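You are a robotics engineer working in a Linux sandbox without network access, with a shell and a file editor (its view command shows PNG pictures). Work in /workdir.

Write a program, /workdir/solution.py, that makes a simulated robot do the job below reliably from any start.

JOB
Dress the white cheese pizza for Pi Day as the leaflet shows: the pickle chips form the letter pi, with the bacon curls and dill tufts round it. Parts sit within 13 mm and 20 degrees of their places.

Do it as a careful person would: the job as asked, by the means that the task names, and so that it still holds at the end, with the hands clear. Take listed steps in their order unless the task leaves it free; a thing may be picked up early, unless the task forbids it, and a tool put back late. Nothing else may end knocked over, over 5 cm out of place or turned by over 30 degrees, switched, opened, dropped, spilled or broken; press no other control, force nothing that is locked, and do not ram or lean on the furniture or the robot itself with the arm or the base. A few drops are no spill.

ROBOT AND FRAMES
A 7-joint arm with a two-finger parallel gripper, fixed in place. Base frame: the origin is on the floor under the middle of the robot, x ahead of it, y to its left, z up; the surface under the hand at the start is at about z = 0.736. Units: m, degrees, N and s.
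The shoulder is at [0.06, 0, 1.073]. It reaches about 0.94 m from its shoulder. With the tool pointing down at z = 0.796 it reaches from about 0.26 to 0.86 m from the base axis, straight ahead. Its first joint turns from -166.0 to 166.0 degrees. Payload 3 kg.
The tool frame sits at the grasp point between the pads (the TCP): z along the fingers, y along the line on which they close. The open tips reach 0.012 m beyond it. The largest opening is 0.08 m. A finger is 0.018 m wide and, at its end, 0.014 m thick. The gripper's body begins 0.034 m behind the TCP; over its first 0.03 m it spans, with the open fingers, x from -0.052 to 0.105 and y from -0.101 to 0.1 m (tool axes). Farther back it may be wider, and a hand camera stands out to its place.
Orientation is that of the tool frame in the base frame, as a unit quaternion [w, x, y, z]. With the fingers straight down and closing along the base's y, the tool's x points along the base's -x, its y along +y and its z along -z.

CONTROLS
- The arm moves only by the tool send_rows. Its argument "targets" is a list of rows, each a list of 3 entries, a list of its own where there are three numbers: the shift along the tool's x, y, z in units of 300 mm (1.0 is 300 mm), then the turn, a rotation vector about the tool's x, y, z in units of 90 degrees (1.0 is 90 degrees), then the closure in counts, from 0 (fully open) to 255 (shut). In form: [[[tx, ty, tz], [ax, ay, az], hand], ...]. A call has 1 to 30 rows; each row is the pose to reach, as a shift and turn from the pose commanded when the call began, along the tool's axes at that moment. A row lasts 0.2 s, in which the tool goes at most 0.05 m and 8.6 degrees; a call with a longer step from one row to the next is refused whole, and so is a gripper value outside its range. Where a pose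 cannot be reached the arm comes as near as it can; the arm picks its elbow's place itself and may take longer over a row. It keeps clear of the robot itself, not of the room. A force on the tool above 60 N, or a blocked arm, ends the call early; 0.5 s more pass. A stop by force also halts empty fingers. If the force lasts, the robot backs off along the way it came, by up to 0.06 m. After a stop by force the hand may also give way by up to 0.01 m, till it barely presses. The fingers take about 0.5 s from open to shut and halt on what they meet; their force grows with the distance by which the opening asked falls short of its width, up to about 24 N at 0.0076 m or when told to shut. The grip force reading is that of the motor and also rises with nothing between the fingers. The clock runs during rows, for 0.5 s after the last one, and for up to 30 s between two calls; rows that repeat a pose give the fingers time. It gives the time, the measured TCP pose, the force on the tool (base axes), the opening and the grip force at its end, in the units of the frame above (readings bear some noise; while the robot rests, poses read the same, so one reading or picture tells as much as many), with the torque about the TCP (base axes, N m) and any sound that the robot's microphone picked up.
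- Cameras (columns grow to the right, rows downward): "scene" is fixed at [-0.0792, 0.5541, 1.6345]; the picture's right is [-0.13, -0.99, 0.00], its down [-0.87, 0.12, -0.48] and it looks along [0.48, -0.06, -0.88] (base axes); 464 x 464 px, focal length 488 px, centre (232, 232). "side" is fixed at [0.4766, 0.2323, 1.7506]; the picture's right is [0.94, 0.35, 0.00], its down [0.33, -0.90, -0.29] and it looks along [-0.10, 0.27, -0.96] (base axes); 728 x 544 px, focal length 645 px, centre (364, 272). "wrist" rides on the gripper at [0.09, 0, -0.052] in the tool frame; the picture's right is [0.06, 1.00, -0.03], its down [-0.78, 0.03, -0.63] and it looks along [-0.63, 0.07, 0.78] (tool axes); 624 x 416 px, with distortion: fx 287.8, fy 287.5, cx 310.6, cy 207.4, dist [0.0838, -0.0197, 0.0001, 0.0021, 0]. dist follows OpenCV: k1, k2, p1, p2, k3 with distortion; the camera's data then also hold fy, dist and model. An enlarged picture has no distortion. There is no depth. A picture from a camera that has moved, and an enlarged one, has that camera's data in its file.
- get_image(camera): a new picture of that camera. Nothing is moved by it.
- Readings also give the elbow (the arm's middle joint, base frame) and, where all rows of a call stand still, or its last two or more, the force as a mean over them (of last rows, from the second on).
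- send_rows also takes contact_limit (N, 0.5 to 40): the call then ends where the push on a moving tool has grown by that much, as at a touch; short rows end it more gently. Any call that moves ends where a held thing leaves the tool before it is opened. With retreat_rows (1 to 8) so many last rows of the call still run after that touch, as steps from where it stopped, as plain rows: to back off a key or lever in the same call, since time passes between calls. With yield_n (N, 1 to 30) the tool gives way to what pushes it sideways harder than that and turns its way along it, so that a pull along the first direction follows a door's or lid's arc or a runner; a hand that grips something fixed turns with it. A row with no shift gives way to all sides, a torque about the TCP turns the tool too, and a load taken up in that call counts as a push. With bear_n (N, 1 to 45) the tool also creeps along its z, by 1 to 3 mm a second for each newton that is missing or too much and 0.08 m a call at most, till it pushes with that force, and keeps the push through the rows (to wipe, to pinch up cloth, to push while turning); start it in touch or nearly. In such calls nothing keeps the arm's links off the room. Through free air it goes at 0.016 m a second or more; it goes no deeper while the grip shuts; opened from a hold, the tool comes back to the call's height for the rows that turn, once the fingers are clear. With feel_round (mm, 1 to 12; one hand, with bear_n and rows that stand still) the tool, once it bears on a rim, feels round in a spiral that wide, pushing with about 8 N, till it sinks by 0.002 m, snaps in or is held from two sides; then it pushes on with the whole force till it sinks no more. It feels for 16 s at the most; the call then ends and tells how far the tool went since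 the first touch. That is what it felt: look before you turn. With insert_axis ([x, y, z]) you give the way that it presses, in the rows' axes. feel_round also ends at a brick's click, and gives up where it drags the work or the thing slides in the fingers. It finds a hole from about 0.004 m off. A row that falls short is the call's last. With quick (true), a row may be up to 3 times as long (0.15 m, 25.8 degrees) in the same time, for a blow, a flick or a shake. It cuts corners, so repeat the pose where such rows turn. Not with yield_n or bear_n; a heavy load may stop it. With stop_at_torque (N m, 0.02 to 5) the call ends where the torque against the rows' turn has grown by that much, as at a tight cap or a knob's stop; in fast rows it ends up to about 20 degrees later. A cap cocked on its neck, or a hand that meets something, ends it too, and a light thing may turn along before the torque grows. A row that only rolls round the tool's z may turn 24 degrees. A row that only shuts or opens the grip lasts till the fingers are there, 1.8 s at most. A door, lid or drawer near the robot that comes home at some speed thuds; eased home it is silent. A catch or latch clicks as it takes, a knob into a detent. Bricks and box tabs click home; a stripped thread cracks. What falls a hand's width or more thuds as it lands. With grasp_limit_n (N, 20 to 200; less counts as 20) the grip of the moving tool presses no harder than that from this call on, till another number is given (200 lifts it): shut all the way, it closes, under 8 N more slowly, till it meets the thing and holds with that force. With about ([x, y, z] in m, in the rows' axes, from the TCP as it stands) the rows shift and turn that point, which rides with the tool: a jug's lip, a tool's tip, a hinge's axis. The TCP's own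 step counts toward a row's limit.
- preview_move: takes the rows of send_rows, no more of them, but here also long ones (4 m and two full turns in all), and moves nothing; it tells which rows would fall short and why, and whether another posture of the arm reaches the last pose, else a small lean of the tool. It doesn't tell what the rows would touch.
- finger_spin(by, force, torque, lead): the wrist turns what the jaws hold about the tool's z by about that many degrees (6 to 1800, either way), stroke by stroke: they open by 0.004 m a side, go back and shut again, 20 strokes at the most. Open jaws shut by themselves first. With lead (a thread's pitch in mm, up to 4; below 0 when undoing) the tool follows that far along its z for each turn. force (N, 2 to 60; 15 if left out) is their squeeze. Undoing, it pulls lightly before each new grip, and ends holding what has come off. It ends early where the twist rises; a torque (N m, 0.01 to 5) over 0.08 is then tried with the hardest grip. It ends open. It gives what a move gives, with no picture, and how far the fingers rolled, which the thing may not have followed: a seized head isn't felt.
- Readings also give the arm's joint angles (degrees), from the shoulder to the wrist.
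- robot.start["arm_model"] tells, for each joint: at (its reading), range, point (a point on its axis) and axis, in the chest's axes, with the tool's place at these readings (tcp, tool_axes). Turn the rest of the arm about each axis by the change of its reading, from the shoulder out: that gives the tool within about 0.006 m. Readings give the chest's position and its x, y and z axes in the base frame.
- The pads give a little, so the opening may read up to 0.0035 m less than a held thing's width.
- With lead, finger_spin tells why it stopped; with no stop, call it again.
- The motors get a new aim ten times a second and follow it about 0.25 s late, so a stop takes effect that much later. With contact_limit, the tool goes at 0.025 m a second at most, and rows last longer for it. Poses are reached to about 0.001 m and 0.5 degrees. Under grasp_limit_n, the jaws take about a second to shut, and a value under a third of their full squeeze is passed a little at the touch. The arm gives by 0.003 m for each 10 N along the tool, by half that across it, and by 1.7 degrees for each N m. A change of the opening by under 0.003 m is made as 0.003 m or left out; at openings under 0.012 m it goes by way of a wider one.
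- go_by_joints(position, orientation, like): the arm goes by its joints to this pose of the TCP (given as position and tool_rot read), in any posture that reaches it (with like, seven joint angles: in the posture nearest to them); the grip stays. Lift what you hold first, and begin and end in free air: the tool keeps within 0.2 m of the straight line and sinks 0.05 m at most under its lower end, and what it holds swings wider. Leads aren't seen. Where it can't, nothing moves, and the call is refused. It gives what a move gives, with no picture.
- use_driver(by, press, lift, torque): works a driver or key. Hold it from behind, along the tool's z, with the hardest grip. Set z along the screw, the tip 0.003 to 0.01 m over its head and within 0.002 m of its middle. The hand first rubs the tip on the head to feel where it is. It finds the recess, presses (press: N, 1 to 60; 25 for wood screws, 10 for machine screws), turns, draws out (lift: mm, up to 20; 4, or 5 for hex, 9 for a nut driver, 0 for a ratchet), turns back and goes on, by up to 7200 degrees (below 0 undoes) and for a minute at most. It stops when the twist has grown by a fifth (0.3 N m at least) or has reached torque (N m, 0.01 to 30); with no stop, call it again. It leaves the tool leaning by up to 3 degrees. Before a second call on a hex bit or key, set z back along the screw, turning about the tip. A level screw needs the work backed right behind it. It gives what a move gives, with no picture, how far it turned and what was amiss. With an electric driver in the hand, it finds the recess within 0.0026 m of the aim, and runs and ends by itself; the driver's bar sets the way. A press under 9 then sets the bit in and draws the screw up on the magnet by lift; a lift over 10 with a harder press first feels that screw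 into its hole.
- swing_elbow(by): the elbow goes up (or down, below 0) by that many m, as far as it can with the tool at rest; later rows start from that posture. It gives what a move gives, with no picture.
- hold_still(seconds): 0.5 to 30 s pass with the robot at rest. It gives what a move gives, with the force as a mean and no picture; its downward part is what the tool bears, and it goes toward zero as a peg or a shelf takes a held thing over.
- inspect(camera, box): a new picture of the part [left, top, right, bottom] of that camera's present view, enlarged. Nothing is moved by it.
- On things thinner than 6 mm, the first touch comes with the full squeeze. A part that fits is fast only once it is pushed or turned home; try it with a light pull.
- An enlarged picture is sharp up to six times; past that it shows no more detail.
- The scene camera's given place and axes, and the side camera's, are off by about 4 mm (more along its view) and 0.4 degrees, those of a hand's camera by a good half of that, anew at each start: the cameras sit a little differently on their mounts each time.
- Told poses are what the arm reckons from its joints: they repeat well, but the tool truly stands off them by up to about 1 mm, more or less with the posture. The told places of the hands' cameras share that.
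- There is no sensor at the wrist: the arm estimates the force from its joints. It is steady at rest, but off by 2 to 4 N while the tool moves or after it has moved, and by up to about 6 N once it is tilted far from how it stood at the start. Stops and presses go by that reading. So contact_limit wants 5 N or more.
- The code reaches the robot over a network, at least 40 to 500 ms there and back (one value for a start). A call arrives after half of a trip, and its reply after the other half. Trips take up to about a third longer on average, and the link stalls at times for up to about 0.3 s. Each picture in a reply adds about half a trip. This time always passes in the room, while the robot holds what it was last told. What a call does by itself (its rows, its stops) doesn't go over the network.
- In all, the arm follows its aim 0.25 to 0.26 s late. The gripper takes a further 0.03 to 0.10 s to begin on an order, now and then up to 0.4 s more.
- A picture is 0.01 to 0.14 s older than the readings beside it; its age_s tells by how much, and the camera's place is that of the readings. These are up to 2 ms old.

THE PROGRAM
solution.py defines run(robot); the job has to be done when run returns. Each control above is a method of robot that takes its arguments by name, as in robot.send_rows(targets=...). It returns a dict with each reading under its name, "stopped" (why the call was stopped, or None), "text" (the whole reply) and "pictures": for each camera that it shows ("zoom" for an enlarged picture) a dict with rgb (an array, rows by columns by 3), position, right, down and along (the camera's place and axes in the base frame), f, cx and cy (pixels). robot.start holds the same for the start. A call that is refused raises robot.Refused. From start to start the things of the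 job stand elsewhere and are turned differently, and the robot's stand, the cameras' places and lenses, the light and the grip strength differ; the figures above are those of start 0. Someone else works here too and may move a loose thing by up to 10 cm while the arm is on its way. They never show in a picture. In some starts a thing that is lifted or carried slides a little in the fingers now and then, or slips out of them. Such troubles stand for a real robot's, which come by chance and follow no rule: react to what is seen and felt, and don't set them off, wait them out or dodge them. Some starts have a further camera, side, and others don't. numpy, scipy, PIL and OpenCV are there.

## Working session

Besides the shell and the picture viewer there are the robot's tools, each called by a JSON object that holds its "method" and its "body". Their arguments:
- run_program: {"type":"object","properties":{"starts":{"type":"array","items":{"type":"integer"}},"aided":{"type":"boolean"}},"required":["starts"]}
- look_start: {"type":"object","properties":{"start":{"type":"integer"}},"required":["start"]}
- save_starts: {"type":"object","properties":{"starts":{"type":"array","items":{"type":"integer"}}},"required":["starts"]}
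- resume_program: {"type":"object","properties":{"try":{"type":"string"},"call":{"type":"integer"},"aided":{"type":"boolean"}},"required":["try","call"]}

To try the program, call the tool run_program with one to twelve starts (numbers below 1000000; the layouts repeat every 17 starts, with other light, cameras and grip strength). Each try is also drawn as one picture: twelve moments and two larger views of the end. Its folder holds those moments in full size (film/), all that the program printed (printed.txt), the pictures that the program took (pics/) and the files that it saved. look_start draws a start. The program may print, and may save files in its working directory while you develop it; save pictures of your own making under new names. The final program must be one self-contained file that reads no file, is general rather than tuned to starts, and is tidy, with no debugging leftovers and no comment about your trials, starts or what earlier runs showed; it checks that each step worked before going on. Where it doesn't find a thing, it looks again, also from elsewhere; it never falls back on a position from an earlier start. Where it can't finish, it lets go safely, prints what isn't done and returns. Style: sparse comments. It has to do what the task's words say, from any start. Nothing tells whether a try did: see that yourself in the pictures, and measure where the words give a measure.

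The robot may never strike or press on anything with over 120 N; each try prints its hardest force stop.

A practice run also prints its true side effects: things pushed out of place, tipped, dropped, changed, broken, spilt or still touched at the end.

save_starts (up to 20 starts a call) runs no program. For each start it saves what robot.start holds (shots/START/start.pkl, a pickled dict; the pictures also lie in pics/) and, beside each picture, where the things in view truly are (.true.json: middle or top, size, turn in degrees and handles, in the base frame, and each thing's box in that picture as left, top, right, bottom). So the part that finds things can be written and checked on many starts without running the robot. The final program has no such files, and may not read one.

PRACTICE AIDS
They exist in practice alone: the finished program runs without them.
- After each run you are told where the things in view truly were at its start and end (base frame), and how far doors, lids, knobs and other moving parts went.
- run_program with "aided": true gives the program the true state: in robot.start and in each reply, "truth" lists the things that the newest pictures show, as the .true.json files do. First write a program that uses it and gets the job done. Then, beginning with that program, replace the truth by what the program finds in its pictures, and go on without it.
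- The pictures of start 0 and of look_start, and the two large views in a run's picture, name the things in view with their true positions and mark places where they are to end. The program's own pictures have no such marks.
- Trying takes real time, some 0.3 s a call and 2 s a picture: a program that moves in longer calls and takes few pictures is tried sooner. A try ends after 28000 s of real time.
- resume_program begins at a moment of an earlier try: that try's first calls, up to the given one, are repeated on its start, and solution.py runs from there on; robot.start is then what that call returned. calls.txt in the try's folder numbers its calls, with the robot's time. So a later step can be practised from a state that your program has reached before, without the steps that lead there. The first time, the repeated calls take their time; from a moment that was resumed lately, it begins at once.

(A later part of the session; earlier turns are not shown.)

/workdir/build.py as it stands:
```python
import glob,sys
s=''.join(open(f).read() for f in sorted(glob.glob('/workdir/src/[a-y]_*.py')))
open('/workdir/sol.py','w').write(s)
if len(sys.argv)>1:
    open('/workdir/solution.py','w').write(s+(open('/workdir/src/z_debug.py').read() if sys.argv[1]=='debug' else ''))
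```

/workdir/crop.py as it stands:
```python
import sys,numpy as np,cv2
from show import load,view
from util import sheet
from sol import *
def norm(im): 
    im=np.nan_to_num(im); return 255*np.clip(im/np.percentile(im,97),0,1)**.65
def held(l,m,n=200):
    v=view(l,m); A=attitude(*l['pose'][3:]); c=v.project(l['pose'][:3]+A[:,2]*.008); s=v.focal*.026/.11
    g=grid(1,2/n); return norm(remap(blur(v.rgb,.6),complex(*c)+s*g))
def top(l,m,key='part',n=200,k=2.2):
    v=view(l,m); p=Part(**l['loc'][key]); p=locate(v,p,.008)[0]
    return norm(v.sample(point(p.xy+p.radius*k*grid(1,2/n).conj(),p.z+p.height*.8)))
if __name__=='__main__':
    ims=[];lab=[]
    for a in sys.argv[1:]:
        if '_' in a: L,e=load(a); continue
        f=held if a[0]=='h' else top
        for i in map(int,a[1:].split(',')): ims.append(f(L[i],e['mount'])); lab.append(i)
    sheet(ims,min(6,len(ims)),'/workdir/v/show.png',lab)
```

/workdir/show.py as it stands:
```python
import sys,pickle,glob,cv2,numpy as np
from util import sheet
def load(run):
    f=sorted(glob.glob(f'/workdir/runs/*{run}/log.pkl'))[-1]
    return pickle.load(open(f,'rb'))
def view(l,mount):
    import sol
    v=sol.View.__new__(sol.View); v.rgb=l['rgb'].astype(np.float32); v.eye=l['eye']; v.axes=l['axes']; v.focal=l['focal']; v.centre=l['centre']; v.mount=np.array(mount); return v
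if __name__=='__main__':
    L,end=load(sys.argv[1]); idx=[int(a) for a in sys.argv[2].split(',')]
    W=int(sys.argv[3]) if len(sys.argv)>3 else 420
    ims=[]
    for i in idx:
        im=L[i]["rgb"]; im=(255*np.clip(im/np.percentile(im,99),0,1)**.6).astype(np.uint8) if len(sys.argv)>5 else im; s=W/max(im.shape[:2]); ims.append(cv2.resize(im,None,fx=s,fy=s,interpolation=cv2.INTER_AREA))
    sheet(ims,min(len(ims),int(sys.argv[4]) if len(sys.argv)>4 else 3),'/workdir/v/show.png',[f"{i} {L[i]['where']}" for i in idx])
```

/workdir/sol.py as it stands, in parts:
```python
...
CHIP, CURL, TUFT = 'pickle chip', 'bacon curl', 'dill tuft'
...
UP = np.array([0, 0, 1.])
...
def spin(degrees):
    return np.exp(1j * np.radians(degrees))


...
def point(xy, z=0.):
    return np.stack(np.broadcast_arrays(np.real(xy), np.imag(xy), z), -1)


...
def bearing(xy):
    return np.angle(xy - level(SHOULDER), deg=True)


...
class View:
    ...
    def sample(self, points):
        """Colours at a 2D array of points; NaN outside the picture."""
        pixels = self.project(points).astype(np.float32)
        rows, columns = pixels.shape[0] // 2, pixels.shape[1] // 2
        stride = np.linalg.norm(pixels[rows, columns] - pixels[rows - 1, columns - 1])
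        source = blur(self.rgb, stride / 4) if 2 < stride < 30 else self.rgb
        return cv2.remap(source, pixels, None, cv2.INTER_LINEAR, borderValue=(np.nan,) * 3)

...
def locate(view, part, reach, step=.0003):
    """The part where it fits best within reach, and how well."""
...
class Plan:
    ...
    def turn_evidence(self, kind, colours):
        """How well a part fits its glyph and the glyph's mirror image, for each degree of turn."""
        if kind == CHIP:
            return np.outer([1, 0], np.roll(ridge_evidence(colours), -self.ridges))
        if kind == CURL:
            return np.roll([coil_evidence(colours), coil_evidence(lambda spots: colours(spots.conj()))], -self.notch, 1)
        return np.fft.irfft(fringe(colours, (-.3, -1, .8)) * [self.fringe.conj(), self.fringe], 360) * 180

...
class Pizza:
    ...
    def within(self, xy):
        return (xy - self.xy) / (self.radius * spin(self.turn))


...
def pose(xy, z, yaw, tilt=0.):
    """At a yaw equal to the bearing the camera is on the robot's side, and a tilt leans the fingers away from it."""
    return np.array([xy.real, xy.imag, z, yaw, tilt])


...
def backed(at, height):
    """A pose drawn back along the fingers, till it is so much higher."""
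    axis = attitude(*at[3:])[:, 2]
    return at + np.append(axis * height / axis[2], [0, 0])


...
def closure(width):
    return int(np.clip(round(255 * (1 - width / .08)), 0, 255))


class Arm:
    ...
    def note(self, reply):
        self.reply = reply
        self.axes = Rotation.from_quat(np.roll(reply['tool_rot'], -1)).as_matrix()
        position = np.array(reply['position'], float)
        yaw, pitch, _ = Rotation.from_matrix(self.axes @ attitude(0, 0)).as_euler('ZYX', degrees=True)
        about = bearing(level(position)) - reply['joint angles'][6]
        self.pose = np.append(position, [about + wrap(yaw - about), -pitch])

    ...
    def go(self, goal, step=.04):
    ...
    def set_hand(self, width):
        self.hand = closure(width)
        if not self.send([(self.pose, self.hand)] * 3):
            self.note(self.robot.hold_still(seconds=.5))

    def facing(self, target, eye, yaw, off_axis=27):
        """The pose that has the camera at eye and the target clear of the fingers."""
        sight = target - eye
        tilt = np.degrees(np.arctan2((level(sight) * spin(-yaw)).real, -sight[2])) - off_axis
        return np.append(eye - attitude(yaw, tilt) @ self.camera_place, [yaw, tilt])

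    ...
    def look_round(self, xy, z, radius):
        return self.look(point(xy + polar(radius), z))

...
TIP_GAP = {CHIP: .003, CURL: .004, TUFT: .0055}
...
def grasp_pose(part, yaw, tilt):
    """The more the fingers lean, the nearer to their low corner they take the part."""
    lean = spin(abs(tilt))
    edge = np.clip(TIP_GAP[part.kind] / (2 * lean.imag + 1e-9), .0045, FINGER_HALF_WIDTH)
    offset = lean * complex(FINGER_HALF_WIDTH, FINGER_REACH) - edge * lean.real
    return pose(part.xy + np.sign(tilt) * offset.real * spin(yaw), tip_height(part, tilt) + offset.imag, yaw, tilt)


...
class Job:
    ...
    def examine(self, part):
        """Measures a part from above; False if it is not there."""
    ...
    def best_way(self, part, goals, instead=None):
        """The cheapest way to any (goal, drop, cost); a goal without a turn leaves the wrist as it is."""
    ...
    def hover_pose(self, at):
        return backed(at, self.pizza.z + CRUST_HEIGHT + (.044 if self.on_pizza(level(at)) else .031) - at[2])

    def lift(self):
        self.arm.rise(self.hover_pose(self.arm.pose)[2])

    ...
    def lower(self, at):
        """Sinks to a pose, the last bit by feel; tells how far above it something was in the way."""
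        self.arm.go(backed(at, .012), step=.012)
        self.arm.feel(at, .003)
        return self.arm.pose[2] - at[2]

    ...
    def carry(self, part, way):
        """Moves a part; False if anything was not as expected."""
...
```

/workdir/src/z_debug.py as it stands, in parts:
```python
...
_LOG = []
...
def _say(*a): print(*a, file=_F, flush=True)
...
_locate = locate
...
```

```bash
cd /workdir && sed -n '440,446p' runs/064_start94/calls.txt | cut -c1-300; cat t47.py; cat notes.py | head -40; cat xb.py xf.py
```

```text
440 611.5 s send_rows
441 612.7 s send_rows
442 614.7 s send_rows
443 614.7 s inspect
444 616.1 s send_rows
445 618.9 s send_rows
446 619.0 s inspect
import sys,glob,re,numpy as np
rows=[]
for f in sorted(glob.glob('/workdir/runs/0*/trace.txt')):
    cur=None;R=None
    for l in open(f):
        m=re.search(r'measure_pizza.* R([\d.]+)',l); R=float(m[1]) if m else R
        m=re.match(r'> carry\s+<(\w+) \S+ \S+ t(\S+)> .* y(-?\d+)>\S+ tilt(\S+)',l)
        if m: cur=(m[1],np.nan if m[2]=='None' else (int(m[3])-int(m[2]))%180, int(m[4]))
        m=re.match(r'\s+#\d+ set_hand w(\S+)/(\S+) f(\S+)',l)
        if m and cur:
            if cur[0]==sys.argv[1]: rows.append((f.split('/')[-2],R,cur[1],cur[2],float(m[1]),float(m[2]),float(m[3])))
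            cur=None
import pickle; pickle.dump(rows,open(f'g_{sys.argv[1]}.pkl','wb'))
print(len(rows))
import cv2
im=np.full((900,1300,3),255,np.uint8)
for r in rows:
    if np.isnan(r[2]): continue
    x=int(50+r[2]*3.3); cv2.circle(im,(x,int(430-r[6]*14)),3,(200,0,0) if r[3]==0 else (0,0,200),-1)
    cv2.circle(im,(x,int(880-(r[4]-r[5]+2)*80)),3,(200,0,0) if r[3]==0 else (0,0,200),-1)
    cv2.circle(im,(int(850+(r[4]-r[5])*120),int(430-r[6]*14)),3,(0,120,0),-1)
for a in range(0,181,30): cv2.putText(im,str(a),(40+int(a*3.3),450),0,.5,(0,0,0))
for a in range(0,31,5): cv2.putText(im,str(a),(5,435-a*14),0,.5,(0,0,0))
for a in range(-2,4): cv2.putText(im,str(a),(5,885-(a+2)*80),0,.5,(0,0,0)); cv2.putText(im,str(a),(845+a*120,450),0,.5,(0,0,0))
cv2.imwrite('v/show.png',im)
for r in sorted(rows,key=lambda r:-r[6])[:25]: print(r)
print(np.percentile([r[6] for r in rows],[0,5,10,25,50,75,90,95,100]))
import sys,glob,numpy as np
from show import load,view
from crop import top
from util import sheet
ims=[];lab=[]
for f in sorted(glob.glob(f'runs/{sys.argv[1]}*/log.pkl')):
    r=f.split('/')[1]; L,e=load(r)
    for i,l in enumerate(L):
        if 'note' in l: ims.append(top(l,e['mount'],n=int(sys.argv[2]),k=1.5)); lab.append(f"{r[-2:]} {i}")
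sheet(ims,min(len(ims),1400//int(sys.argv[2])),'v/show.png',lab)
# xb.py RUN body.py : experiment = program + debug wrapper + restored state + body(job, robot)
import sys,os,numpy as np
from show import load
os.system('python build.py debug')
L,e=load(sys.argv[1]); p=e['pizza']
s=open('solution.py').read()+f'''
def restore(robot):
    r0 = dict(robot.hold_still(seconds=.5)); r0['pictures'] = robot.get_image(camera='wrist')['pictures']; robot.start = r0
    j = Job(robot); j.arm.mount[:] = {list(map(float,e['mount']))}; j.board_z = {float(e['board_z'])}
    j.pizza = Pizza({complex(p['xy'])}, {float(p['z'])}, {float(p['radius'])}, {float(p['turn'])})
    j.arm.rise(.9); j.read_leaflet(); j.measure_pizza(); j.survey(); j.steps = j.sequence(list(KINDS))
    return j
def _run(robot): body(restore(robot), robot)
'''+open(sys.argv[2]).read()
open('solution.py','w').write(s)
# xf.py body.py : experiment from a fresh start
import sys,os
os.system('python build.py; python build.py debug')
s=open('solution.py').read()+'''
def _run(robot):
    j = Job(robot); j.prepare(); body(j, robot); j.let_go()
'''+open(sys.argv[1]).read()
open('solution.py','w').write(s)
```

```bash
cd /workdir && for f in x4.py x5.py x6.py x7.py; do echo "== $f"; cat $f; done; ls runs | sed 's/_.*//' | uniq -c | tail -22 | tr '\n' ' '; ls -d runs/04[5-8]* runs/05[0-5]*
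```

```text
== x4.py
def body(j, robot):
    a = j.arm
    for xy, yaw, z, tilts in ((.63+.2j, 170, j.board_z-.009, (0, -18, -28, -38, 18)), (.868+.235j, 200, j.board_z, (-28,))):
        for tilt in tilts:
            a.hand = closure(.033)
            at = pose(xy, z + .012*np.cos(np.radians(tilt)) + .009*abs(np.sin(np.radians(tilt))), yaw, tilt)
            a.go(backed(at, .07)); a.go(backed(at, .012), step=.012)
            met = a.feel(backed(at, -.006), .0008)
            print(xy, tilt, met, np.round((a.pose-at)*[1e3,1e3,1e3,1,1],1), a.reply['contact_force'], a.reply['torque'], reach_left(at))
            a.rise(z+.09)
== x5.py
def topview(j, part, note):
    a = j.arm; a.hand = 0
    for _ in range(3):
        a.go(a.facing(part.middle, part.middle + .17 * UP, bearing(part.xy) + 90, 14))
        v = a.look_round(part.xy, part.z, .06); seen, fit = locate(v, part, .045)
        off = abs(seen.xy - part.xy); part.xy = seen.xy
        if off < .015: break
    v = a.look_round(part.xy, part.z, .036); _LOG[-1]['note'] = note
    part.xy = locate(v, part, .005)[0].xy
    return fit
def body(j, robot):
    a = j.arm; rng = np.random.default_rng(int(j.pizza.radius * 1e6))
    part = min((p for p in j.parts if p.kind == TUFT), key=lambda p: abs(p.xy))
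    j.examine(part); home = j.pizza.xy - .02 * spin(bearing(j.pizza.xy))
    j.carry(part, j.best_way(part, [(replace(part, xy=home, z=j.pizza.z, turn=None), 0, 0)]))
    TIP_GAP[TUFT] = .0015
    for k in range(30):
        t1, t2, h = ((0, 0, .025), (-30, 15, .01), (15, -38, .02))[k % 3]
        yaw = bearing(home) + rng.uniform(0, 180)
        if j.headroom(grasp_pose(part, yaw, t1), []) < 0: t1 = t1 * .7
        a.hand = closure(2 * part.radius + .014); at = grasp_pose(part, yaw, t1)
        a.go(j.hover_pose(at)); short = j.lower(at); ws = []
        for w in range(4):
            a.set_hand(1.6 * part.radius - .0032 * w); ws.append(f"{a.reply['width']/part.radius:.2f}/{a.reply['grip_force']}")
            if a.reply['grip_force'] > 1: break
        j.lift(); ws.append(f"{a.reply['grip_force']}")
        if a.reply['grip_force'] > .6:
            part.xy = home
            at = grasp_pose(replace(part, z=part.z + h), yaw, t2)
            a.go(j.hover_pose(at)); a.go(at, step=.012); a.set_hand(2 * part.radius + .014); j.lift()
        old = part.xy
        fit = topview(j, part, (t1, t2, h))
        _say('X', k, len(_LOG) - 1, t1, t2, h, f'short {short*1e3:.0f}', *ws, f'moved {abs(part.xy-old)*1e3:.0f} fit {fit:.2f}')
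        if fit < .4 or abs(j.pizza.within(part.xy)) > .5: break
== x6.py
def topview(j, part):
    a = j.arm; a.hand = 0
    yaw = float(np.clip(a.pose[3], bearing(part.xy) + 45, bearing(part.xy) + 175))
    a.go(a.facing(part.middle, part.middle + .17 * UP, yaw, 14))
    v = a.look_round(part.xy, part.z, .036); _LOG[-1]['note'] = 1
    seen, fit = locate(v, part, .014); part.xy = seen.xy
    top = lambda s, xy=seen.xy: v.sample(point(xy + part.radius * s, part.z + .5 * part.height))
    if not j.plan.first_tuft: return j.plan.turn(TUFT, [top]), 0
    fits = needle_evidence(top, j.plan.first_tuft)
    return (float(fits.argmax()) if fits.max() > .33 and fit > .65 else None), fits.max()
def gp(part, yaw, tilt, var):
    at = grasp_pose(part, yaw, tilt)
    if tilt: at[:3] += point(np.sign(tilt) * var * .001 * spin(yaw))
    else: at[2] -= var * .001
    return at
def body(j, robot):
    a = j.arm; rng = np.random.default_rng(int(j.pizza.radius * 1e7)); n = 0
    out = spin(bearing(j.pizza.xy))
    for part, home in zip(sorted((p for p in j.parts if p.kind == TUFT), key=lambda p: abs(p.xy)), j.pizza.xy + out * np.array([-.02 + .035j, -.02 - .035j, .035])):
        j.examine(part)
        j.carry(part, j.best_way(part, [(replace(part, xy=home, z=j.pizza.z, turn=None), 0, 0)]))
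        while part.turn is not None and n < 45:
            n += 1
            d = rng.uniform(36, 54); tilt = int(rng.choice([0, 0, -23, -28, 13])); h = float(rng.choice([.0015, .005, .007])); var = float(rng.choice([0, 2.5]))
            yaws = [y for y in part.turn + d + 180 * np.arange(-3, 3) if -60 < y - bearing(home) < 190]
            yaw = float(rng.choice(yaws)); half = int(round((yaw - part.turn - d) / 180)) % 2
            if tilt > 0 and j.headroom(grasp_pose(part, yaw, tilt), []) < 0: tilt = 0
            a.hand = closure(2 * part.radius + .008)
            a.go(j.hover_pose(gp(part, yaw, tilt, var))); top = part.xy
            part.xy = locate(j.look_down(part), part, .012)[0].xy
            j.lower(gp(part, yaw, tilt, var)); a.set_hand(1.6 * part.radius); w, f = a.reply['width'] / part.radius, a.reply['grip_force']
            j.lift(); f2 = a.reply['grip_force']
            to = float(np.clip(yaw + rng.uniform(-25, 25), bearing(home) - 60, bearing(home) + 190))
            at = gp(replace(part, xy=home, z=part.z + h), to, tilt, var)
            a.go(j.hover_pose(at)); j.lower(at); a.set_hand(2 * part.radius + .004); j.lift()
            expect = part.turn + to - yaw; part.xy = home
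            part.turn, fit = topview(j, part)
            e = (part.xy - home) * spin(-to + 180 * half) * 1e3
            _say('X', len(_LOG) - 1, f'{d:.0f}', half, tilt, var, h * 1e3, f'{w:.2f}', f, f2, f'{e.real:.1f} {e.imag:.1f}', 999 if part.turn is None else f'{wrap(part.turn - expect):.0f}', f'{fit:.2f}')
== x7.py
def body(j, robot):
    a = j.arm
    def s(): return f"{a.reply['width']*1e3:.1f}/{a.reply['grip_force']:.0f}"
    chips = sorted((p for p in j.parts if p.kind == CHIP), key=lambda p: abs(p.xy))
    for part, (d, limit, n) in zip(chips, ((45, 20, 4), (135, 20, 4), (0, 20, 2), (90, 20, 2), (45, 200, 2))):
        yaw = bearing(part.xy) + 45 + wrap(part.turn + d - bearing(part.xy) - 45, 180)
        a.hand = closure(2 * part.radius + .007)
        a.go(j.hover_pose(grasp_pose(part, yaw, 0)))
        part.xy = locate(j.look_down(part), part, .012)[0].xy
        j.lower(grasp_pose(part, yaw, 0))
        out = []
        for k in range(n):
            a.send([(a.pose, a.hand)], grasp_limit_n=limit)
            a.set_hand(0); o = s(); a.note(robot.hold_still(seconds=1)); out.append(o + '>' + s())
            a.set_hand(2 * part.radius + .007)
        print(part.kind, d, limit, *out)
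        j.lift()
      1 043       6 044       3 045       3 046       1 047       1 048       6 049       1 050       1 051       1 052       1 053       1 054       1 055       6 056       1 057       3 058       1 059       1 060       1 061       9 062       6 063      12 064 runs/045_start57
runs/045_start60
runs/045_start64
runs/046_start57
runs/046_start60
runs/046_start64
runs/047_start64
runs/048_start64
runs/050_start67
runs/051_start67
runs/052_start67
runs/053_start67
runs/054_start67
runs/055_start67
```

```bash
cd /workdir && python t47.py tuft >/dev/null; python - <<'E'
import pickle,numpy as np
R=pickle.load(open('g_tuft.pkl','rb'))
for r in R:
    if r[0][:3] in('063','064','056'): print(r[0][-2:],r[2],r[3],round(r[4]/r[5]*1.6,2),r[6],end=' | ')
E
```

```text
67 44 0 1.75 21.6 | 67 42 0 1.76 26.4 | 67 45 7 1.75 19.9 | 69 45 0 1.76 12.8 | 69 43 0 1.76 15.8 | 69 46 0 1.76 12.2 | 70 46 0 1.77 12.6 | 70 44 0 1.73 8.6 | 70 44 18 1.73 11.8 | 71 44 0 1.74 9.7 | 71 44 0 1.76 8.7 | 71 45 18 1.74 14.2 | 72 44 0 1.75 9.1 | 72 43 0 1.75 10.3 | 72 45 -7 1.75 14.7 | 73 46 0 1.72 6.3 | 73 43 0 1.72 10.4 | 73 45 -18 1.72 10.7 | 73 46 0 1.72 11.1 | 82 41 0 1.76 9.9 | 82 43 0 1.73 13.4 | 82 45 -23 1.73 13.5 | 83 45 0 1.75 9.1 | 83 43 0 1.78 13.3 | 83 43 -13 1.78 10.6 | 83 46 0 1.75 11.8 | 84 44 0 1.73 12.3 | 84 42 0 1.75 12.1 | 84 45 7 1.73 11.7 | 85 44 0 1.7 8.7 | 85 44 0 1.7 9.7 | 85 47 7 1.71 7.2 | 86 45 0 1.73 9.6 | 86 43 0 1.73 9.9 | 86 43 0 1.78 10.5 | 86 46 0 1.76 12.1 | 87 46 0 1.71 16.6 | 87 43 0 1.69 16.6 | 87 44 18 1.69 15.8 | 88 45 0 1.74 9.4 | 88 45 0 1.74 13.6 | 88 46 18 1.74 8.4 | 89 44 0 1.76 8.5 | 89 43 0 1.74 12.2 | 89 45 -7 1.76 12.5 | 90 46 0 1.73 5.9 | 90 47 0 1.73 4.6 | 90 46 -23 1.71 6.0 | 90 45 0 1.73 5.8 | 91 44 0 1.76 5.9 | 91 43 0 1.73 5.6 | 91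 44 0 1.76 5.8 | 92 42 0 1.74 13.2 | 92 46 0 1.76 9.3 | 92 46 18 1.76 10.1 | 92 45 0 1.76 9.7 | 93 44 0 1.73 9.5 | 93 46 0 1.73 6.5 | 93 44 0 1.73 8.1 | 94 44 0 1.81 8.5 | 94 43 7 1.81 10.7 | 94 43 0 1.81 9.3 | 94 45 -23 1.81 9.6 | 94 43 0 1.81 9.2 | 94 nan 0 1.64 3.2 | 94 nan 0 1.66 5.0 | 94 nan 0 1.56 1.6 | 95 43 0 1.75 5.1 | 95 46 -7 1.76 4.1 | 95 45 0 1.76 4.5 | 95 42 -28 1.75 5.4 | 95 45 0 1.76 4.2 | 96 43 0 1.73 11.8 | 96 44 0 1.73 12.4 | 96 43 0 1.73 6.9 | 97 43 0 1.69 12.3 | 97 45 0 1.75 9.2 | 97 43 0 1.71 11.9 | 98 43 0 1.72 16.2 | 98 45 0 1.72 16.0 | 98 46 0 1.73 17.6 | 
```

```bash
cd /workdir && grep -h '^X' runs/045_start57/trace.txt | cut -c3- | tr '\n' '|'; echo; grep -h '^X' runs/045_start60/trace.txt | cut -c3- | tr '\n' '|'; python t47.py chip | tail -1; python - <<'E'
import pickle,numpy as np
R=pickle.load(open('g_chip.pkl','rb'))
for run in sorted({r[0] for r in R if r[0][:3] in('063','064','056')}):
    f=np.array([r[6] for r in R if r[0]==run and abs((r[2]+45)%90-45)<=12]); print(run[-2:],np.percentile(f,[0,50,100]).round(1),end=' ')
E
python notes.py 045 130
```

```text
0 28 0 0 0.025 short 0 1.63/0.0 1.38/0.0 1.14/2.8 2.4 moved 27 fit 0.87|1 31 -30 15 0.01 short -0 1.66/4.6 0.0 moved 23 fit 0.86|2 33 15 -38 0.02 short 0 1.74/6.4 0.1 moved 14 fit 0.82|3 35 0 0 0.025 short 0 1.73/4.7 4.7 moved 0 fit 0.87|4 37 -30 15 0.01 short 0 1.70/6.6 0.0 moved 14 fit 0.83|5 39 15 -38 0.02 short -0 1.78/8.3 7.5 moved 12 fit 0.83|6 41 0 0 0.025 short -0 1.74/4.7 4.6 moved 1 fit 0.86|7 43 -30 15 0.01 short -0 1.70/4.5 0.1 moved 9 fit 0.83|8 46 15 -38 0.02 short 0 1.73/7.8 0.1 moved 33 fit 0.88|9 49 0 0 0.025 short -0 1.63/0.0 1.24/0.1 1.24/0.1 0.84/0.1 0.1 moved 35 fit 0.86|10 51 -30 15 0.01 short 0 1.74/5.1 4.7 moved 11 fit 0.88|11 53 15 -38 0.02 short -0 1.60/1.1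 0.8 moved 11 fit 0.88|12 56 0 0 0.025 short -0 1.60/0.1 1.30/0.1 1.06/0.1 1.04/7.3 7.3 moved 18 fit 0.84|13 58 -30 15 0.01 short 1 1.70/4.0 0.0 moved 5 fit 0.85|14 60 15 -38 0.02 short 1 1.70/8.3 0.0 moved 6 fit 0.85|15 62 0 0 0.025 short -1 1.70/10.3 5.8 moved 0 fit 0.86|16 65 -30 15 0.01 short -0 1.70/5.4 4.5 moved 19 fit 0.86|17 67 15 -38 0.02 short 0 1.80/8.1 6.5 moved 10 fit 0.86|18 69 0 0 0.025 short 0 1.73/6.9 0.1 moved 6 fit 0.85|19 73 -30 15 0.01 short 0 1.73/5.3 0.3 moved 46 fit 0.48|20 77 15 -38 0.02 short 0 1.60/0.2 1.38/0.0 1.06/0.1 0.84/0.0 0.1 moved 43 fit 0.55|
0 27 0 0 0.025 short -0 1.72/8.3 8.0 moved 2 fit 0.89|1 31 -30 15 0.01 short -0 1.54/0.0 1.28/0.0 1.03/0.0 0.80/0.1 0.0 moved 18 fit 0.50|2 33 15 -38 0.02 short 1 1.58/0.0 1.30/0.2 1.05/0.1 0.72/0.0 0.1 moved 14 fit 0.51|3 35 0 0 0.025 short 0 1.63/0.1 1.28/0.1 1.00/0.1 0.79/0.0 0.0 moved 14 fit 0.55|4 39 -30 15 0.01 short -0 1.62/0.1 1.34/0.1 0.99/0.1 0.77/0.1 0.1 moved 38 fit 0.42|[ 0.    0.3   0.5   1.    1.5   2.7   3.8   9.96 27.4 ]
67 [0.2 2.2 3.4] 69 [0.1 1.2 3.9] 70 [0.6 1.6 4.5] 71 [0.  1.2 3.5] 72 [0.2 1.2 3.9] 73 [0.9 2.1 3.9] 73 [0.9 1.8 3.9] 82 [1.2 1.8 3.7] 83 [0.3 1.6 3.6] 84 [0.2 1.3 2.9] 85 [0.7 1.5 3.4] 86 [0.2 1.5 3.8] 87 [0.1 1.  4. ] 88 [0.6 1.4 3.4] 89 [0.4 1.3 3.2] 90 [0.6 1.5 3.1] 91 [0.3 1.2 1.9] 92 [0.5 1.6 2.8] 93 [0.5 1.4 5.2] 94 [0.5 1.3 3.7] 95 [0.2 1.5 3.1] 96 [0.7 2.1 3.4] 97 [0.4 1.1 3.9] 98 [0.7 1.4 3.1] 
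```

View /workdir/v/show.png

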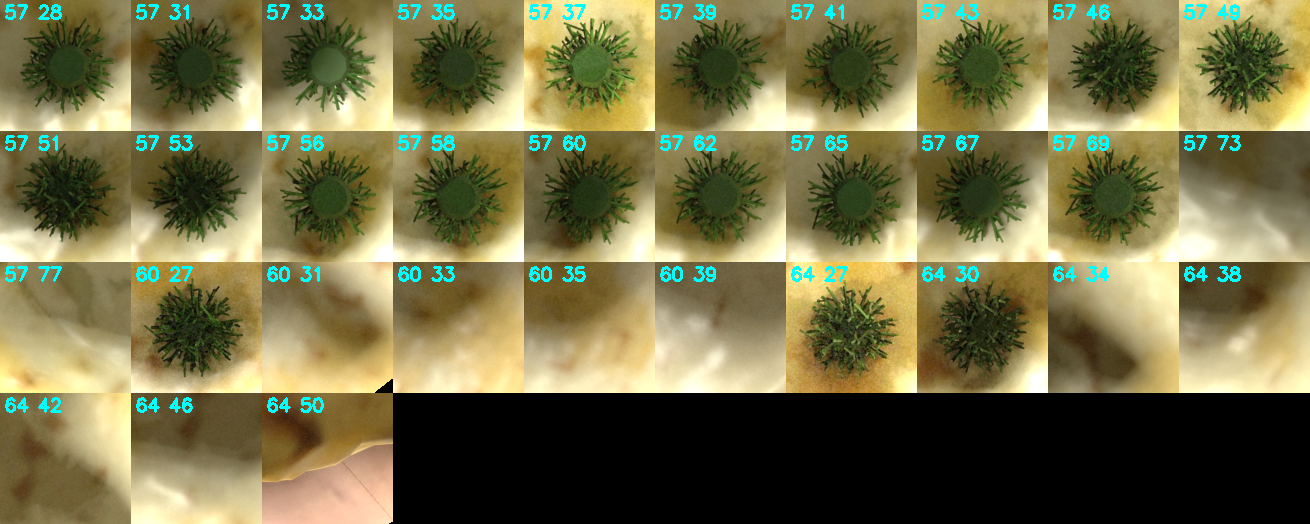

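```bash
cd /workdir && grep -h "^TIP_GAP" runs/046_start57/solution.py runs/033_start35/solution.py; python - <<'E'
import glob,numpy as np,pickle
X=np.array([l.split()[1:] for f in glob.glob('runs/046*/trace.txt') for l in open(f) if l.startswith('X')],float)
# i d half tilt var h w f f2 ex ey turn fit
print(len(X))
for tilt in (0,1):
  for var in (0,2.5):
    m=((X[:,3]!=0)==tilt)&(X[:,4]==var); Y=X[m]
    print(tilt,var,len(Y),'lost',(Y[:,8]<1).sum(),'f2/f',np.percentile(Y[:,8]/Y[:,7],[0,10,50]).round(2),'err',np.percentile(np.hypot(Y[:,9],Y[:,10]),[50,90,100]).round(1),'turn',np.percentile(abs(Y[:,11]),[50,90,100]))
R=pickle.load(open('g_chip.pkl','rb'))
R=[r for r in R if r[0][:3] in('033','040','041','042','044','049','063','064','056')]
for a in (0,45,90,135):
    f=np.array([r[6] for r in R if abs((r[2]-a+90)%180-90)<=22]); print(a,len(f),np.percentile(f,[0,10,50,90,100]))
E
cat x3.py | head -40; ls -d runs/03[4-9]* | tr '\n' ' '
```

```text
TIP_GAP = {CHIP: .003, CURL: .004, TUFT: .0055}
TIP_GAP = {CHIP: .003, CURL: .004, TUFT: .0055}
89
0 0 19 lost 2 f2/f [nan nan nan] err [ 2.6  8.8 14. ] turn [  1.  205.4 999. ]
0 2.5 19 lost 0 f2/f [0.81 0.93 1.  ] err [2.4 6.2 9. ] turn [  2.  307.8 999. ]
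1 0 21 lost 2 f2/f [0.67 0.93 1.  ] err [3.1 4.9 7.8] turn [  4.  14. 999.]
1 2.5 30 lost 4 f2/f [0.43 0.93 1.  ] err [ 2.3  6.5 11.8] turn [  2.5   9.5 999. ]
0 352 [0.   0.3  1.2  2.69 4.8 ]
45 7 [ 3.6   6.54 14.   16.92 18.6 ]
90 387 [0.2 1.  1.8 3.4 5.7]
135 66 [ 0.    1.05 11.3  17.   27.4 ]
def tr(robot, xy):
    T = robot.r.inspect(camera='wrist', box=[300, 200, 340, 240])['truth']
    return min(T, key=lambda t: abs(complex(*t['centre'][:2]) - xy))
def body(j, robot):
    arm = j.arm
    for kind, ratio, ds in TRIALS:
        parts = sorted((p for p in j.parts if p.kind == kind), key=lambda p: abs(p.xy))[:4 if kind == CHIP else 2]
        out = []
        for k, d in enumerate(ds):
            part = parts[k % len(parts)]
            if part.turn is None and not j.examine(part): out.append('gone'); continue
            if kind != TUFT: part.turn = tr(robot, part.xy)['yaw'] if abs(level(arm.pose) - part.xy) < .15 else part.turn
            if part.turn is None: out.append('unclear'); continue
            yaw = bearing(part.xy) + 30 + wrap(part.turn + d - bearing(part.xy) - 30, 180)
            arm.hand = closure(2 * part.radius + .008)
            at = grasp_pose(part, yaw, 0); arm.go(j.hover_pose(at))
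            part.xy = locate(j.look_down(part, at)[0], part, .014)[0].xy
            at = grasp_pose(part, yaw, 0); arm.go(backed(at, .013), step=.015)
            if arm.feel(at, .004): arm.go(j.hover_pose(at)); out.append('touch'); continue
            arm.set_hand(closure(ratio * part.radius))
            s = f"d{d}:{arm.reply['width']*1e3-80*(1-arm.hand/255):.1f}/{arm.reply['grip_force']:.0f}"
            arm.go(j.hover_pose(at), step=.01); arm.go(j.hover_pose(at) + [-.04, -.04, 0, 25, 0]); arm.go(j.hover_pose(at))
            s += f">{arm.reply['grip_force']:.0f}"
            if kind != TUFT: s += f" T{tr(robot, part.xy)['tilt']:.0f}"
            arm.go(backed(at, .013), step=.015); arm.feel(backed(at, .0015), .004)
            arm.set_hand(closure(2 * part.radius + .004)); arm.go(j.hover_pose(at), step=.012)
            xy, turn = part.xy, part.turn
            if kind == TUFT: j.examine(part)
            else: t = tr(robot, part.xy); part.turn = t['yaw']; part.xy = complex(*t['centre'][:2])
            out.append(s + f" {abs(part.xy - xy)*1e3:.0f}mm{999 if part.turn is None else wrap(part.turn - turn, SYMMETRY[kind]):+.0f}")
        _say('X', kind[-4:], ratio, '|'.join(out))
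    for kind in SHUT:
        part = min((p for p in j.parts if p.kind == kind), key=lambda p: abs(p.xy)); j.examine(part)
        yaw = bearing(part.xy) + 30 + wrap((part.turn or 0) + (47 if kind == TUFT else 90) - bearing(part.xy) - 30, 180)
        arm.hand = 130; at = grasp_pose(part, yaw, 0); arm.go(j.hover_pose(at)); arm.feel(at, .004); arm.set_hand(255); robot.hold_still(seconds=5)
        _say('X shut', kind, arm.reply['width'], arm.reply['grip_force']); arm.set_hand(130); arm.go(j.hover_pose(at), step=.012)
runs/034_start40 runs/035_start40 runs/036_start40 runs/037_start40 runs/038_start33 runs/039_start40 <stdin>:8: RuntimeWarning: invalid value encountered in divide
<stdin>:8: RuntimeWarning: divide by zero encountered in divide
```

```bash
cd /workdir && grep -h '^X chip' runs/03[4-9]*/trace.txt | cut -c1-700; grep -h "^GRIP_PER_RADIUS" runs/0{25,33,40,41,42,44,49}_*/solution.py | uniq
```

```text
X chip 0 1.83:-1.9/1.2 1.81:-.2/1.2 1.79:-1.5/1.5 1.77:-1.6/2.7 1.75:-1.4/2.6 1.72:-1.6/1.4 1.70:-.3/.0 2.1s
X chip 45 2.00:.4/.1 1.98:.7/.0 1.96:1.1/.1 1.94:1.4/.0 1.92:1.7/.1 1.90:-.9/1.1 1.88:-1.1/7.2 2.0s
X chip 90 1.83:1.2/.1 1.81:1.5/.1 1.79:1.7/.1 1.77:-1.0/.0 1.75:.4/.1 1.72:.7/.0 1.70:1.0/.0 2.0s
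X chip 135 2.00:-.5/.0 1.98:.9/.1 1.96:1.3/.1 1.94:-.0/1.2 1.92:1.3/.1 1.90:-.1/1.1 1.88:-.9/8.5 1.9s
X chip 0 123.0 2.01:1.1/.1 1.98:.3/.0 1.96:.7/.1 1.94:1.0/.0 1.92:1.3/.0 1.90:-1.4/2.9 1.88:-1.1/4.4 V11
X chip 45 75.0 1.98:1.2/.1 1.96:-.4/.1 1.94:1.0/.1 1.92:.7/.0 1.90:1.0/.0 1.88:1.3/.1 1.85:-1.0/7.5 V16
X chip 90 123.0 2.03:-.4/.1 2.01:.7/.1 1.98:1.0/.1 1.96:.6/.1 1.94:.9/.1 1.92:1.2/.1 1.90:-1.6/3.7 V18
X chip 135 75.0 2.03:-.3/.1 2.01:1.1/.1 1.98:1.4/.0 1.96:.7/.0 1.94:1.0/.0 1.92:1.3/.0 1.90:-1.2/6.5 V20
X chip 0 123.0 1.88:.2/1.1 1.86:-.5/.7 1.83:.0/.3 1.81:.5/.7 1.79:-.0/1.5 1.77:-1.6/1.8 1.75:.3/2.8 V11
X chip 45 75.0 1.99:-.2/.0 1.96:.2/.0 1.94:-.1/1.2 1.92:.2/.2 1.90:.5/.0 1.88:-.1/1.4 1.86:-1.0/8.9 V16
X chip 90 123.0 1.88:-.3/1.0 1.86:.4/.9 1.83:-.3/1.0 1.81:.1/1.1 1.79:-.2/1.9 1.77:.5/1.1 1.75:.3/4.0 V18
X chip 135 75.0 1.99:-.2/.0 1.96:.2/.0 1.94:.5/.2 1.92:-.0/1.2 1.90:-.2/.8 1.88:.1/1.1 1.86:-.8/8.9 V20
X chip 1.86 d0:0.0/0>1 T0 1mm+0|d90:-0.3/1>2 T1 1mm+0|d0:-0.3/0>1 T2 3mm+0|d90:0.0/1>2 T0 2mm+0|d20:-0.1/0>0 T26 3mm+9|d70:0.0/2>2 T1 1mm+2|d110:0.2/1>1 T1 3mm+0|d160:-2.2/2>0 T0 15mm-4|d45:-0.1/1>0 T0 0mm+1|d135:0.0/1>1 T0 2mm-2
X chip 1.76 d0:-1.6/2>2 T9 2mm+0|d90:-0.5/3>3 T1 0mm+0|d0:-1.6/2>2 T9 2mm-1|d90:0.5/2>2 T0 2mm-1|d20:-1.6/2>2 T50 3mm+5|d70:-0.4/5>5 T26 2mm+1|d110:0.5/5>5 T3 2mm-1|d160:-1.6/2>2 T51 6mm-6|d45:-0.0/61>61 T3 1mm+2|d135:0.5/4>4 T2 2mm-2
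X chip 1.6 d0:0.6/4>4 T3 2mm+0|d90:-0.1/3>2 T1 1mm+0|d0:0.6/5>4 T4 2mm-1|d90:-0.1/3>2 T0 1mm+2|d20:0.4/4>4 T6 1mm-1|d70:0.1/3>4 T3 2mm-4|d110:-1.8/5>4 T1 2mm+19|d160:-1.3/7>7 T11 2mm-3|d45:2.5/25>25 T7 2mm+3|d135:2.5/24>24 T2 1mm-4
GRIP_PER_RADIUS = {CHIP: 1.87, CURL: 1.85, TUFT: 1.68}
GRIP_PER_RADIUS = {CHIP: 1.82, CURL: 1.72, TUFT: 1.6}
```

```bash
cd /workdir && cat > x9.py <<'E'
def topview(j, part, note):
    a = j.arm; a.hand = 0
    for _ in range(3):
        a.go(a.facing(part.middle, part.middle + .17 * UP, bearing(part.xy) + 90, 14))
        v = a.look_round(part.xy, part.z, .09); seen, fit = _locate(v, part, .07, .0006)
        off = abs(seen.xy - part.xy); part.xy = seen.xy
        if off < .015: break
    v = a.look_round(part.xy, part.z, .036); _LOG[-1]['note'] = note
    seen, fit = locate(v, part, .005); part.xy = seen.xy
    top = lambda s, xy=seen.xy: v.sample(point(xy + part.radius * s, part.z + .5 * part.height))
    return fit, j.plan.turn_evidence(TUFT, top)
def body(j, robot):
    a = j.arm; rng = np.random.default_rng(int(j.pizza.radius * 1e6)); k = 0
    out = spin(bearing(j.pizza.xy)); home = j.pizza.xy - .01 * out
    for part in sorted((p for p in j.parts if p.kind == TUFT), key=lambda p: abs(p.xy)):
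        TIP_GAP[TUFT] = .0055
        j.examine(part)
        j.carry(part, j.best_way(part, [(replace(part, xy=home, z=j.pizza.z, turn=None), 0, 0)]))
        TIP_GAP[TUFT] = .001
        fit, ev = topview(j, part, 0)
        while k < 40:
            k += 1
            limit = int(rng.choice([20, 200])); push = float(rng.choice([0, .012]))
            yaw = bearing(home) + rng.uniform(0, 180)
            down = int(ev[1].max() > ev[0].max()); d = (yaw - ev[down].argmax()) % 360
            a.hand = closure(2 * part.radius + .008); a.grip_limit = limit; at = grasp_pose(part, yaw, 0)
            a.go(j.hover_pose(at)); short = j.lower(at); ws = []
            s = lambda: ws.append(f"{a.reply['width']/part.radius:.2f}/{a.reply['grip_force']:.0f}")
            a.set_hand(0 if limit == 20 else .8 * part.radius); s()
            a.go(backed(at, .006)); a.note(robot.hold_still(seconds=2)); s()
            j.lift(); s()
            if a.reply['width'] > .9 * part.radius:
                part.xy = home
                at = grasp_pose(replace(part, z=part.z + .003), yaw, 0)
                a.go(j.hover_pose(at)); j.lower(at); s()
                a.hand = closure(a.reply['width'] + .012); a.set_hand(a.reply['width'] + .012)
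                if push: a.go(at + pose(push * 1j * spin(yaw), .008, 0), step=.003)
                a.set_hand(2 * part.radius + .014); j.lift()
            old = part.xy
            fit, ev = topview(j, part, 1)
            _say('X', len(_LOG) - 1, 'ud'[down], f'{d:.0f}', limit, int(push * 1e3), *ws, f'{abs(part.xy-old)*1e3:.0f}mm', 'ud'[int(ev[1].max() > ev[0].max())])
            if fit < .4 or abs(j.pizza.within(part.xy)) > .55: break
        if k >= 40: break
E
python xf.py x9.py
```

```text
(no output)
```

{"method": "run_program", "body": {"starts": [94,87,90], "aided": true}}

```text
start 94: the program crashed; ended at 106 s after 74 calls; force stops 0; side effects: none; picture: runs/065_start94/film.png
truly, at the start (base frame, m): pickle chip middle [0.283, 0.511, 0.751], turned -41.0 degrees; pickle chip middle [0.243, 0.55, 0.751], turned -89.0 degrees; pickle chip middle [0.207, 0.588, 0.751], turned 151.0 degrees; pickle chip middle [0.173, 0.628, 0.751], turned -142.0 degrees; pickle chip middle [0.323, 0.55, 0.751], turned 96.0 degrees; pickle chip middle [0.285, 0.586, 0.751], turned -49.0 degrees; pickle chip middle [0.247, 0.625, 0.751], turned -27.0 degrees; pickle chip middle [0.212, 0.668, 0.751], turned 156.0 degrees; pickle chip middle [0.363, 0.586, 0.751], turned -145.0 degrees; pickle chip middle [0.327, 0.625, 0.751], turned 140.0 degrees; pickle chip middle [0.287, 0.663, 0.751], turned -46.0 degrees; pickle chip middle [0.25, 0.703, 0.751], turned -110.0 degrees; pickle chip middle [0.402, 0.622, 0.751], turned -173.0 degrees; bacon curl middle [0.751, 0.191, 0.753], turned 19.0 degrees; bacon curl middle [0.778, 0.285, 0.753], turned 137.0 degrees; bacon curl middle [0.773, 0.324, 0.753], turned -8.0 degrees
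truly, at the end (base frame, m): pickle chip middle [0.283, 0.511, 0.751], turned -41.0 degrees; pickle chip middle [0.243, 0.55, 0.751], turned -89.0 degrees; pickle chip middle [0.207, 0.588, 0.751], turned 151.0 degrees; pickle chip middle [0.173, 0.627, 0.751], turned -142.0 degrees; pickle chip middle [0.323, 0.55, 0.751], turned 96.0 degrees; pickle chip middle [0.285, 0.586, 0.751], turned -49.0 degrees; pickle chip middle [0.247, 0.625, 0.751], turned -27.0 degrees; pickle chip middle [0.212, 0.668, 0.751], turned 156.0 degrees; pickle chip middle [0.363, 0.586, 0.751], turned -145.0 degrees; pickle chip middle [0.327, 0.625, 0.751], turned 140.0 degrees; pickle chip middle [0.287, 0.662, 0.751], turned -46.0 degrees; pickle chip middle [0.25, 0.703, 0.751], turned -110.0 degrees; pickle chip middle [0.402, 0.622, 0.751], turned -173.0 degrees; bacon curl middle [0.751, 0.191, 0.753], turned 19.0 degrees; bacon curl middle [0.778, 0.285, 0.753], turned 137.0 degrees; bacon curl middle [0.773, 0.324, 0.753], turned -8.0 degrees
Traceback (most recent call last):
  File "solution.py", line 1509, in run
    try: _run(_Robot(robot))
         ~~~~^^^^^^^^^^^^^^^
  File "solution.py", line 1518, in _run
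    j = Job(robot); j.prepare(); body(j, robot); j.let_go()
                                 ~~~~^^^^^^^^^^
  File "solution.py", line 1545, in body
    a.go(j.hover_pose(at)); short = j.lower(at); ws = []
    ~~~~^^^^^^^^^^^^^^^^^^
  File "solution.py", line 706, in go
    raise Trouble('the arm did not get where it had to')
<run_path>.Trouble: the arm did not get where it had to

start 87: the program crashed; ended at 118 s after 78 calls; force stops 0; side effects: pi base is still touched; picture: runs/065_start87/film.png
truly, at the start (base frame, m): pickle chip middle [0.275, 0.597, 0.752], turned -28.0 degrees; pickle chip middle [0.228, 0.625, 0.752], turned -76.0 degrees; pickle chip middle [0.184, 0.654, 0.752], turned 164.0 degrees; pickle chip middle [0.143, 0.685, 0.752], turned -129.0 degrees; pickle chip middle [0.304, 0.643, 0.752], turned 109.0 degrees; pickle chip middle [0.26, 0.67, 0.752], turned -36.0 degrees; pickle chip middle [0.215, 0.699, 0.752], turned -14.0 degrees; pickle chip middle [0.172, 0.732, 0.752], turned 169.0 degrees; pickle chip middle [0.335, 0.687, 0.752], turned -132.0 degrees; pickle chip middle [0.291, 0.716, 0.752], turned 153.0 degrees; pickle chip middle [0.245, 0.743, 0.752], turned -33.0 degrees; pickle chip middle [0.201, 0.774, 0.752], turned -97.0 degrees; pickle chip middle [0.364, 0.73, 0.752], turned -160.0 degrees; bacon curl middle [0.674, 0.342, 0.755], turned -110.0 degrees; bacon curl middle [0.702, 0.384, 0.755], turned 114.0 degrees; bacon curl middle [0.782, 0.416, 0.755], turned -116.0 degrees
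truly, at the end (base frame, m): pickle chip middle [0.276, 0.598, 0.752], turned -28.0 degrees; pickle chip middle [0.228, 0.626, 0.752], turned -76.0 degrees; pickle chip middle [0.185, 0.655, 0.752], turned 164.0 degrees; pickle chip middle [0.144, 0.685, 0.752], turned -129.0 degrees; pickle chip middle [0.305, 0.644, 0.752], turned 109.0 degrees; pickle chip middle [0.261, 0.671, 0.752], turned -36.0 degrees; pickle chip middle [0.215, 0.699, 0.752], turned -14.0 degrees; pickle chip middle [0.172, 0.732, 0.752], turned 169.0 degrees; pickle chip middle [0.335, 0.688, 0.752], turned -132.0 degrees; pickle chip middle [0.292, 0.717, 0.752], turned 153.0 degrees; pickle chip middle [0.245, 0.744, 0.752], turned -33.0 degrees; pickle chip middle [0.201, 0.775, 0.752], turned -97.0 degrees; pickle chip middle [0.364, 0.731, 0.752], turned -160.0 degrees; bacon curl middle [0.674, 0.342, 0.755], turned -110.0 degrees; bacon curl middle [0.702, 0.384, 0.755], turned 114.0 degrees; bacon curl middle [0.782, 0.416, 0.755], turned -116.0 degrees
Traceback (most recent call last):
  File "solution.py", line 1509, in run
    try: _run(_Robot(robot))
         ~~~~^^^^^^^^^^^^^^^
  File "solution.py", line 1518, in _run
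    j = Job(robot); j.prepare(); body(j, robot); j.let_go()
                                 ~~~~^^^^^^^^^^
  File "solution.py", line 1548, in body
    a.go(backed(at, .006)); a.note(robot.hold_still(seconds=2)); s()
    ~~~~^^^^^^^^^^^^^^^^^^
  File "solution.py", line 704, in go
    raise Trouble('the hand met something')
<run_path>.Trouble: the hand met something

start 90: the program crashed; ended at 131 s after 83 calls; force stops 0; side effects: none; picture: runs/065_start90/film.png
truly, at the start (base frame, m): pickle chip middle [0.27, 0.586, 0.745], turned -28.0 degrees; pickle chip middle [0.215, 0.619, 0.745], turned -75.0 degrees; pickle chip middle [0.164, 0.652, 0.745], turned 164.0 degrees; pickle chip middle [0.116, 0.687, 0.745], turned -129.0 degrees; pickle chip middle [0.304, 0.64, 0.745], turned 110.0 degrees; pickle chip middle [0.253, 0.671, 0.745], turned -36.0 degrees; pickle chip middle [0.2, 0.704, 0.745], turned -13.0 degrees; pickle chip middle [0.149, 0.742, 0.745], turned 170.0 degrees; pickle chip middle [0.339, 0.692, 0.745], turned -132.0 degrees; pickle chip middle [0.288, 0.725, 0.745], turned 153.0 degrees; pickle chip middle [0.234, 0.756, 0.745], turned -32.0 degrees; pickle chip middle [0.182, 0.792, 0.745], turned -96.0 degrees; pickle chip middle [0.373, 0.742, 0.745], turned -160.0 degrees; bacon curl middle [0.665, 0.337, 0.747], turned -137.0 degrees; bacon curl middle [0.716, 0.375, 0.747], turned 151.0 degrees; bacon curl middle [0.785, 0.417, 0.747], turned -129.0 degrees
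truly, at the end (base frame, m): pickle chip middle [0.27, 0.586, 0.745], turned -28.0 degrees; pickle chip middle [0.215, 0.619, 0.746], turned -75.0 degrees; pickle chip middle [0.164, 0.652, 0.745], turned 164.0 degrees; pickle chip middle [0.116, 0.687, 0.746], turned -129.0 degrees; pickle chip middle [0.304, 0.64, 0.745], turned 110.0 degrees; pickle chip middle [0.253, 0.671, 0.746], turned -36.0 degrees; pickle chip middle [0.2, 0.704, 0.745], turned -13.0 degrees; pickle chip middle [0.149, 0.742, 0.746], turned 170.0 degrees; pickle chip middle [0.339, 0.692, 0.746], turned -132.0 degrees; pickle chip middle [0.288, 0.725, 0.745], turned 153.0 degrees; pickle chip middle [0.234, 0.756, 0.745], turned -32.0 degrees; pickle chip middle [0.182, 0.792, 0.745], turned -96.0 degrees; pickle chip middle [0.373, 0.742, 0.745], turned -160.0 degrees; bacon curl middle [0.665, 0.337, 0.747], turned -137.0 degrees; bacon curl middle [0.716, 0.375, 0.747], turned 151.0 degrees; bacon curl middle [0.785, 0.417, 0.747], turned -129.0 degrees
Traceback (most recent call last):
  File "solution.py", line 1509, in run
    try: _run(_Robot(robot))
         ~~~~^^^^^^^^^^^^^^^
  File "solution.py", line 1518, in _run
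    j = Job(robot); j.prepare(); body(j, robot); j.let_go()
                                 ~~~~^^^^^^^^^^
  File "solution.py", line 1558, in body
    fit, ev = topview(j, part, 1)
              ~~~~~~~^^^^^^^^^^^^
  File "solution.py", line 1522, in topview
    a.go(a.facing(part.middle, part.middle + .17 * UP, bearing(part.xy) + 90, 14))
    ~~~~^^^^^^^^^^^^^^^^^^^^^^^^^^^^^^^^^^^^^^^^^^^^^^^^^^^^^^^^^^^^^^^^^^^^^^^^^^
  File "solution.py", line 706, in go
    raise Trouble('the arm did not get where it had to')
<run_path>.Trouble: the arm did not get where it had to
```

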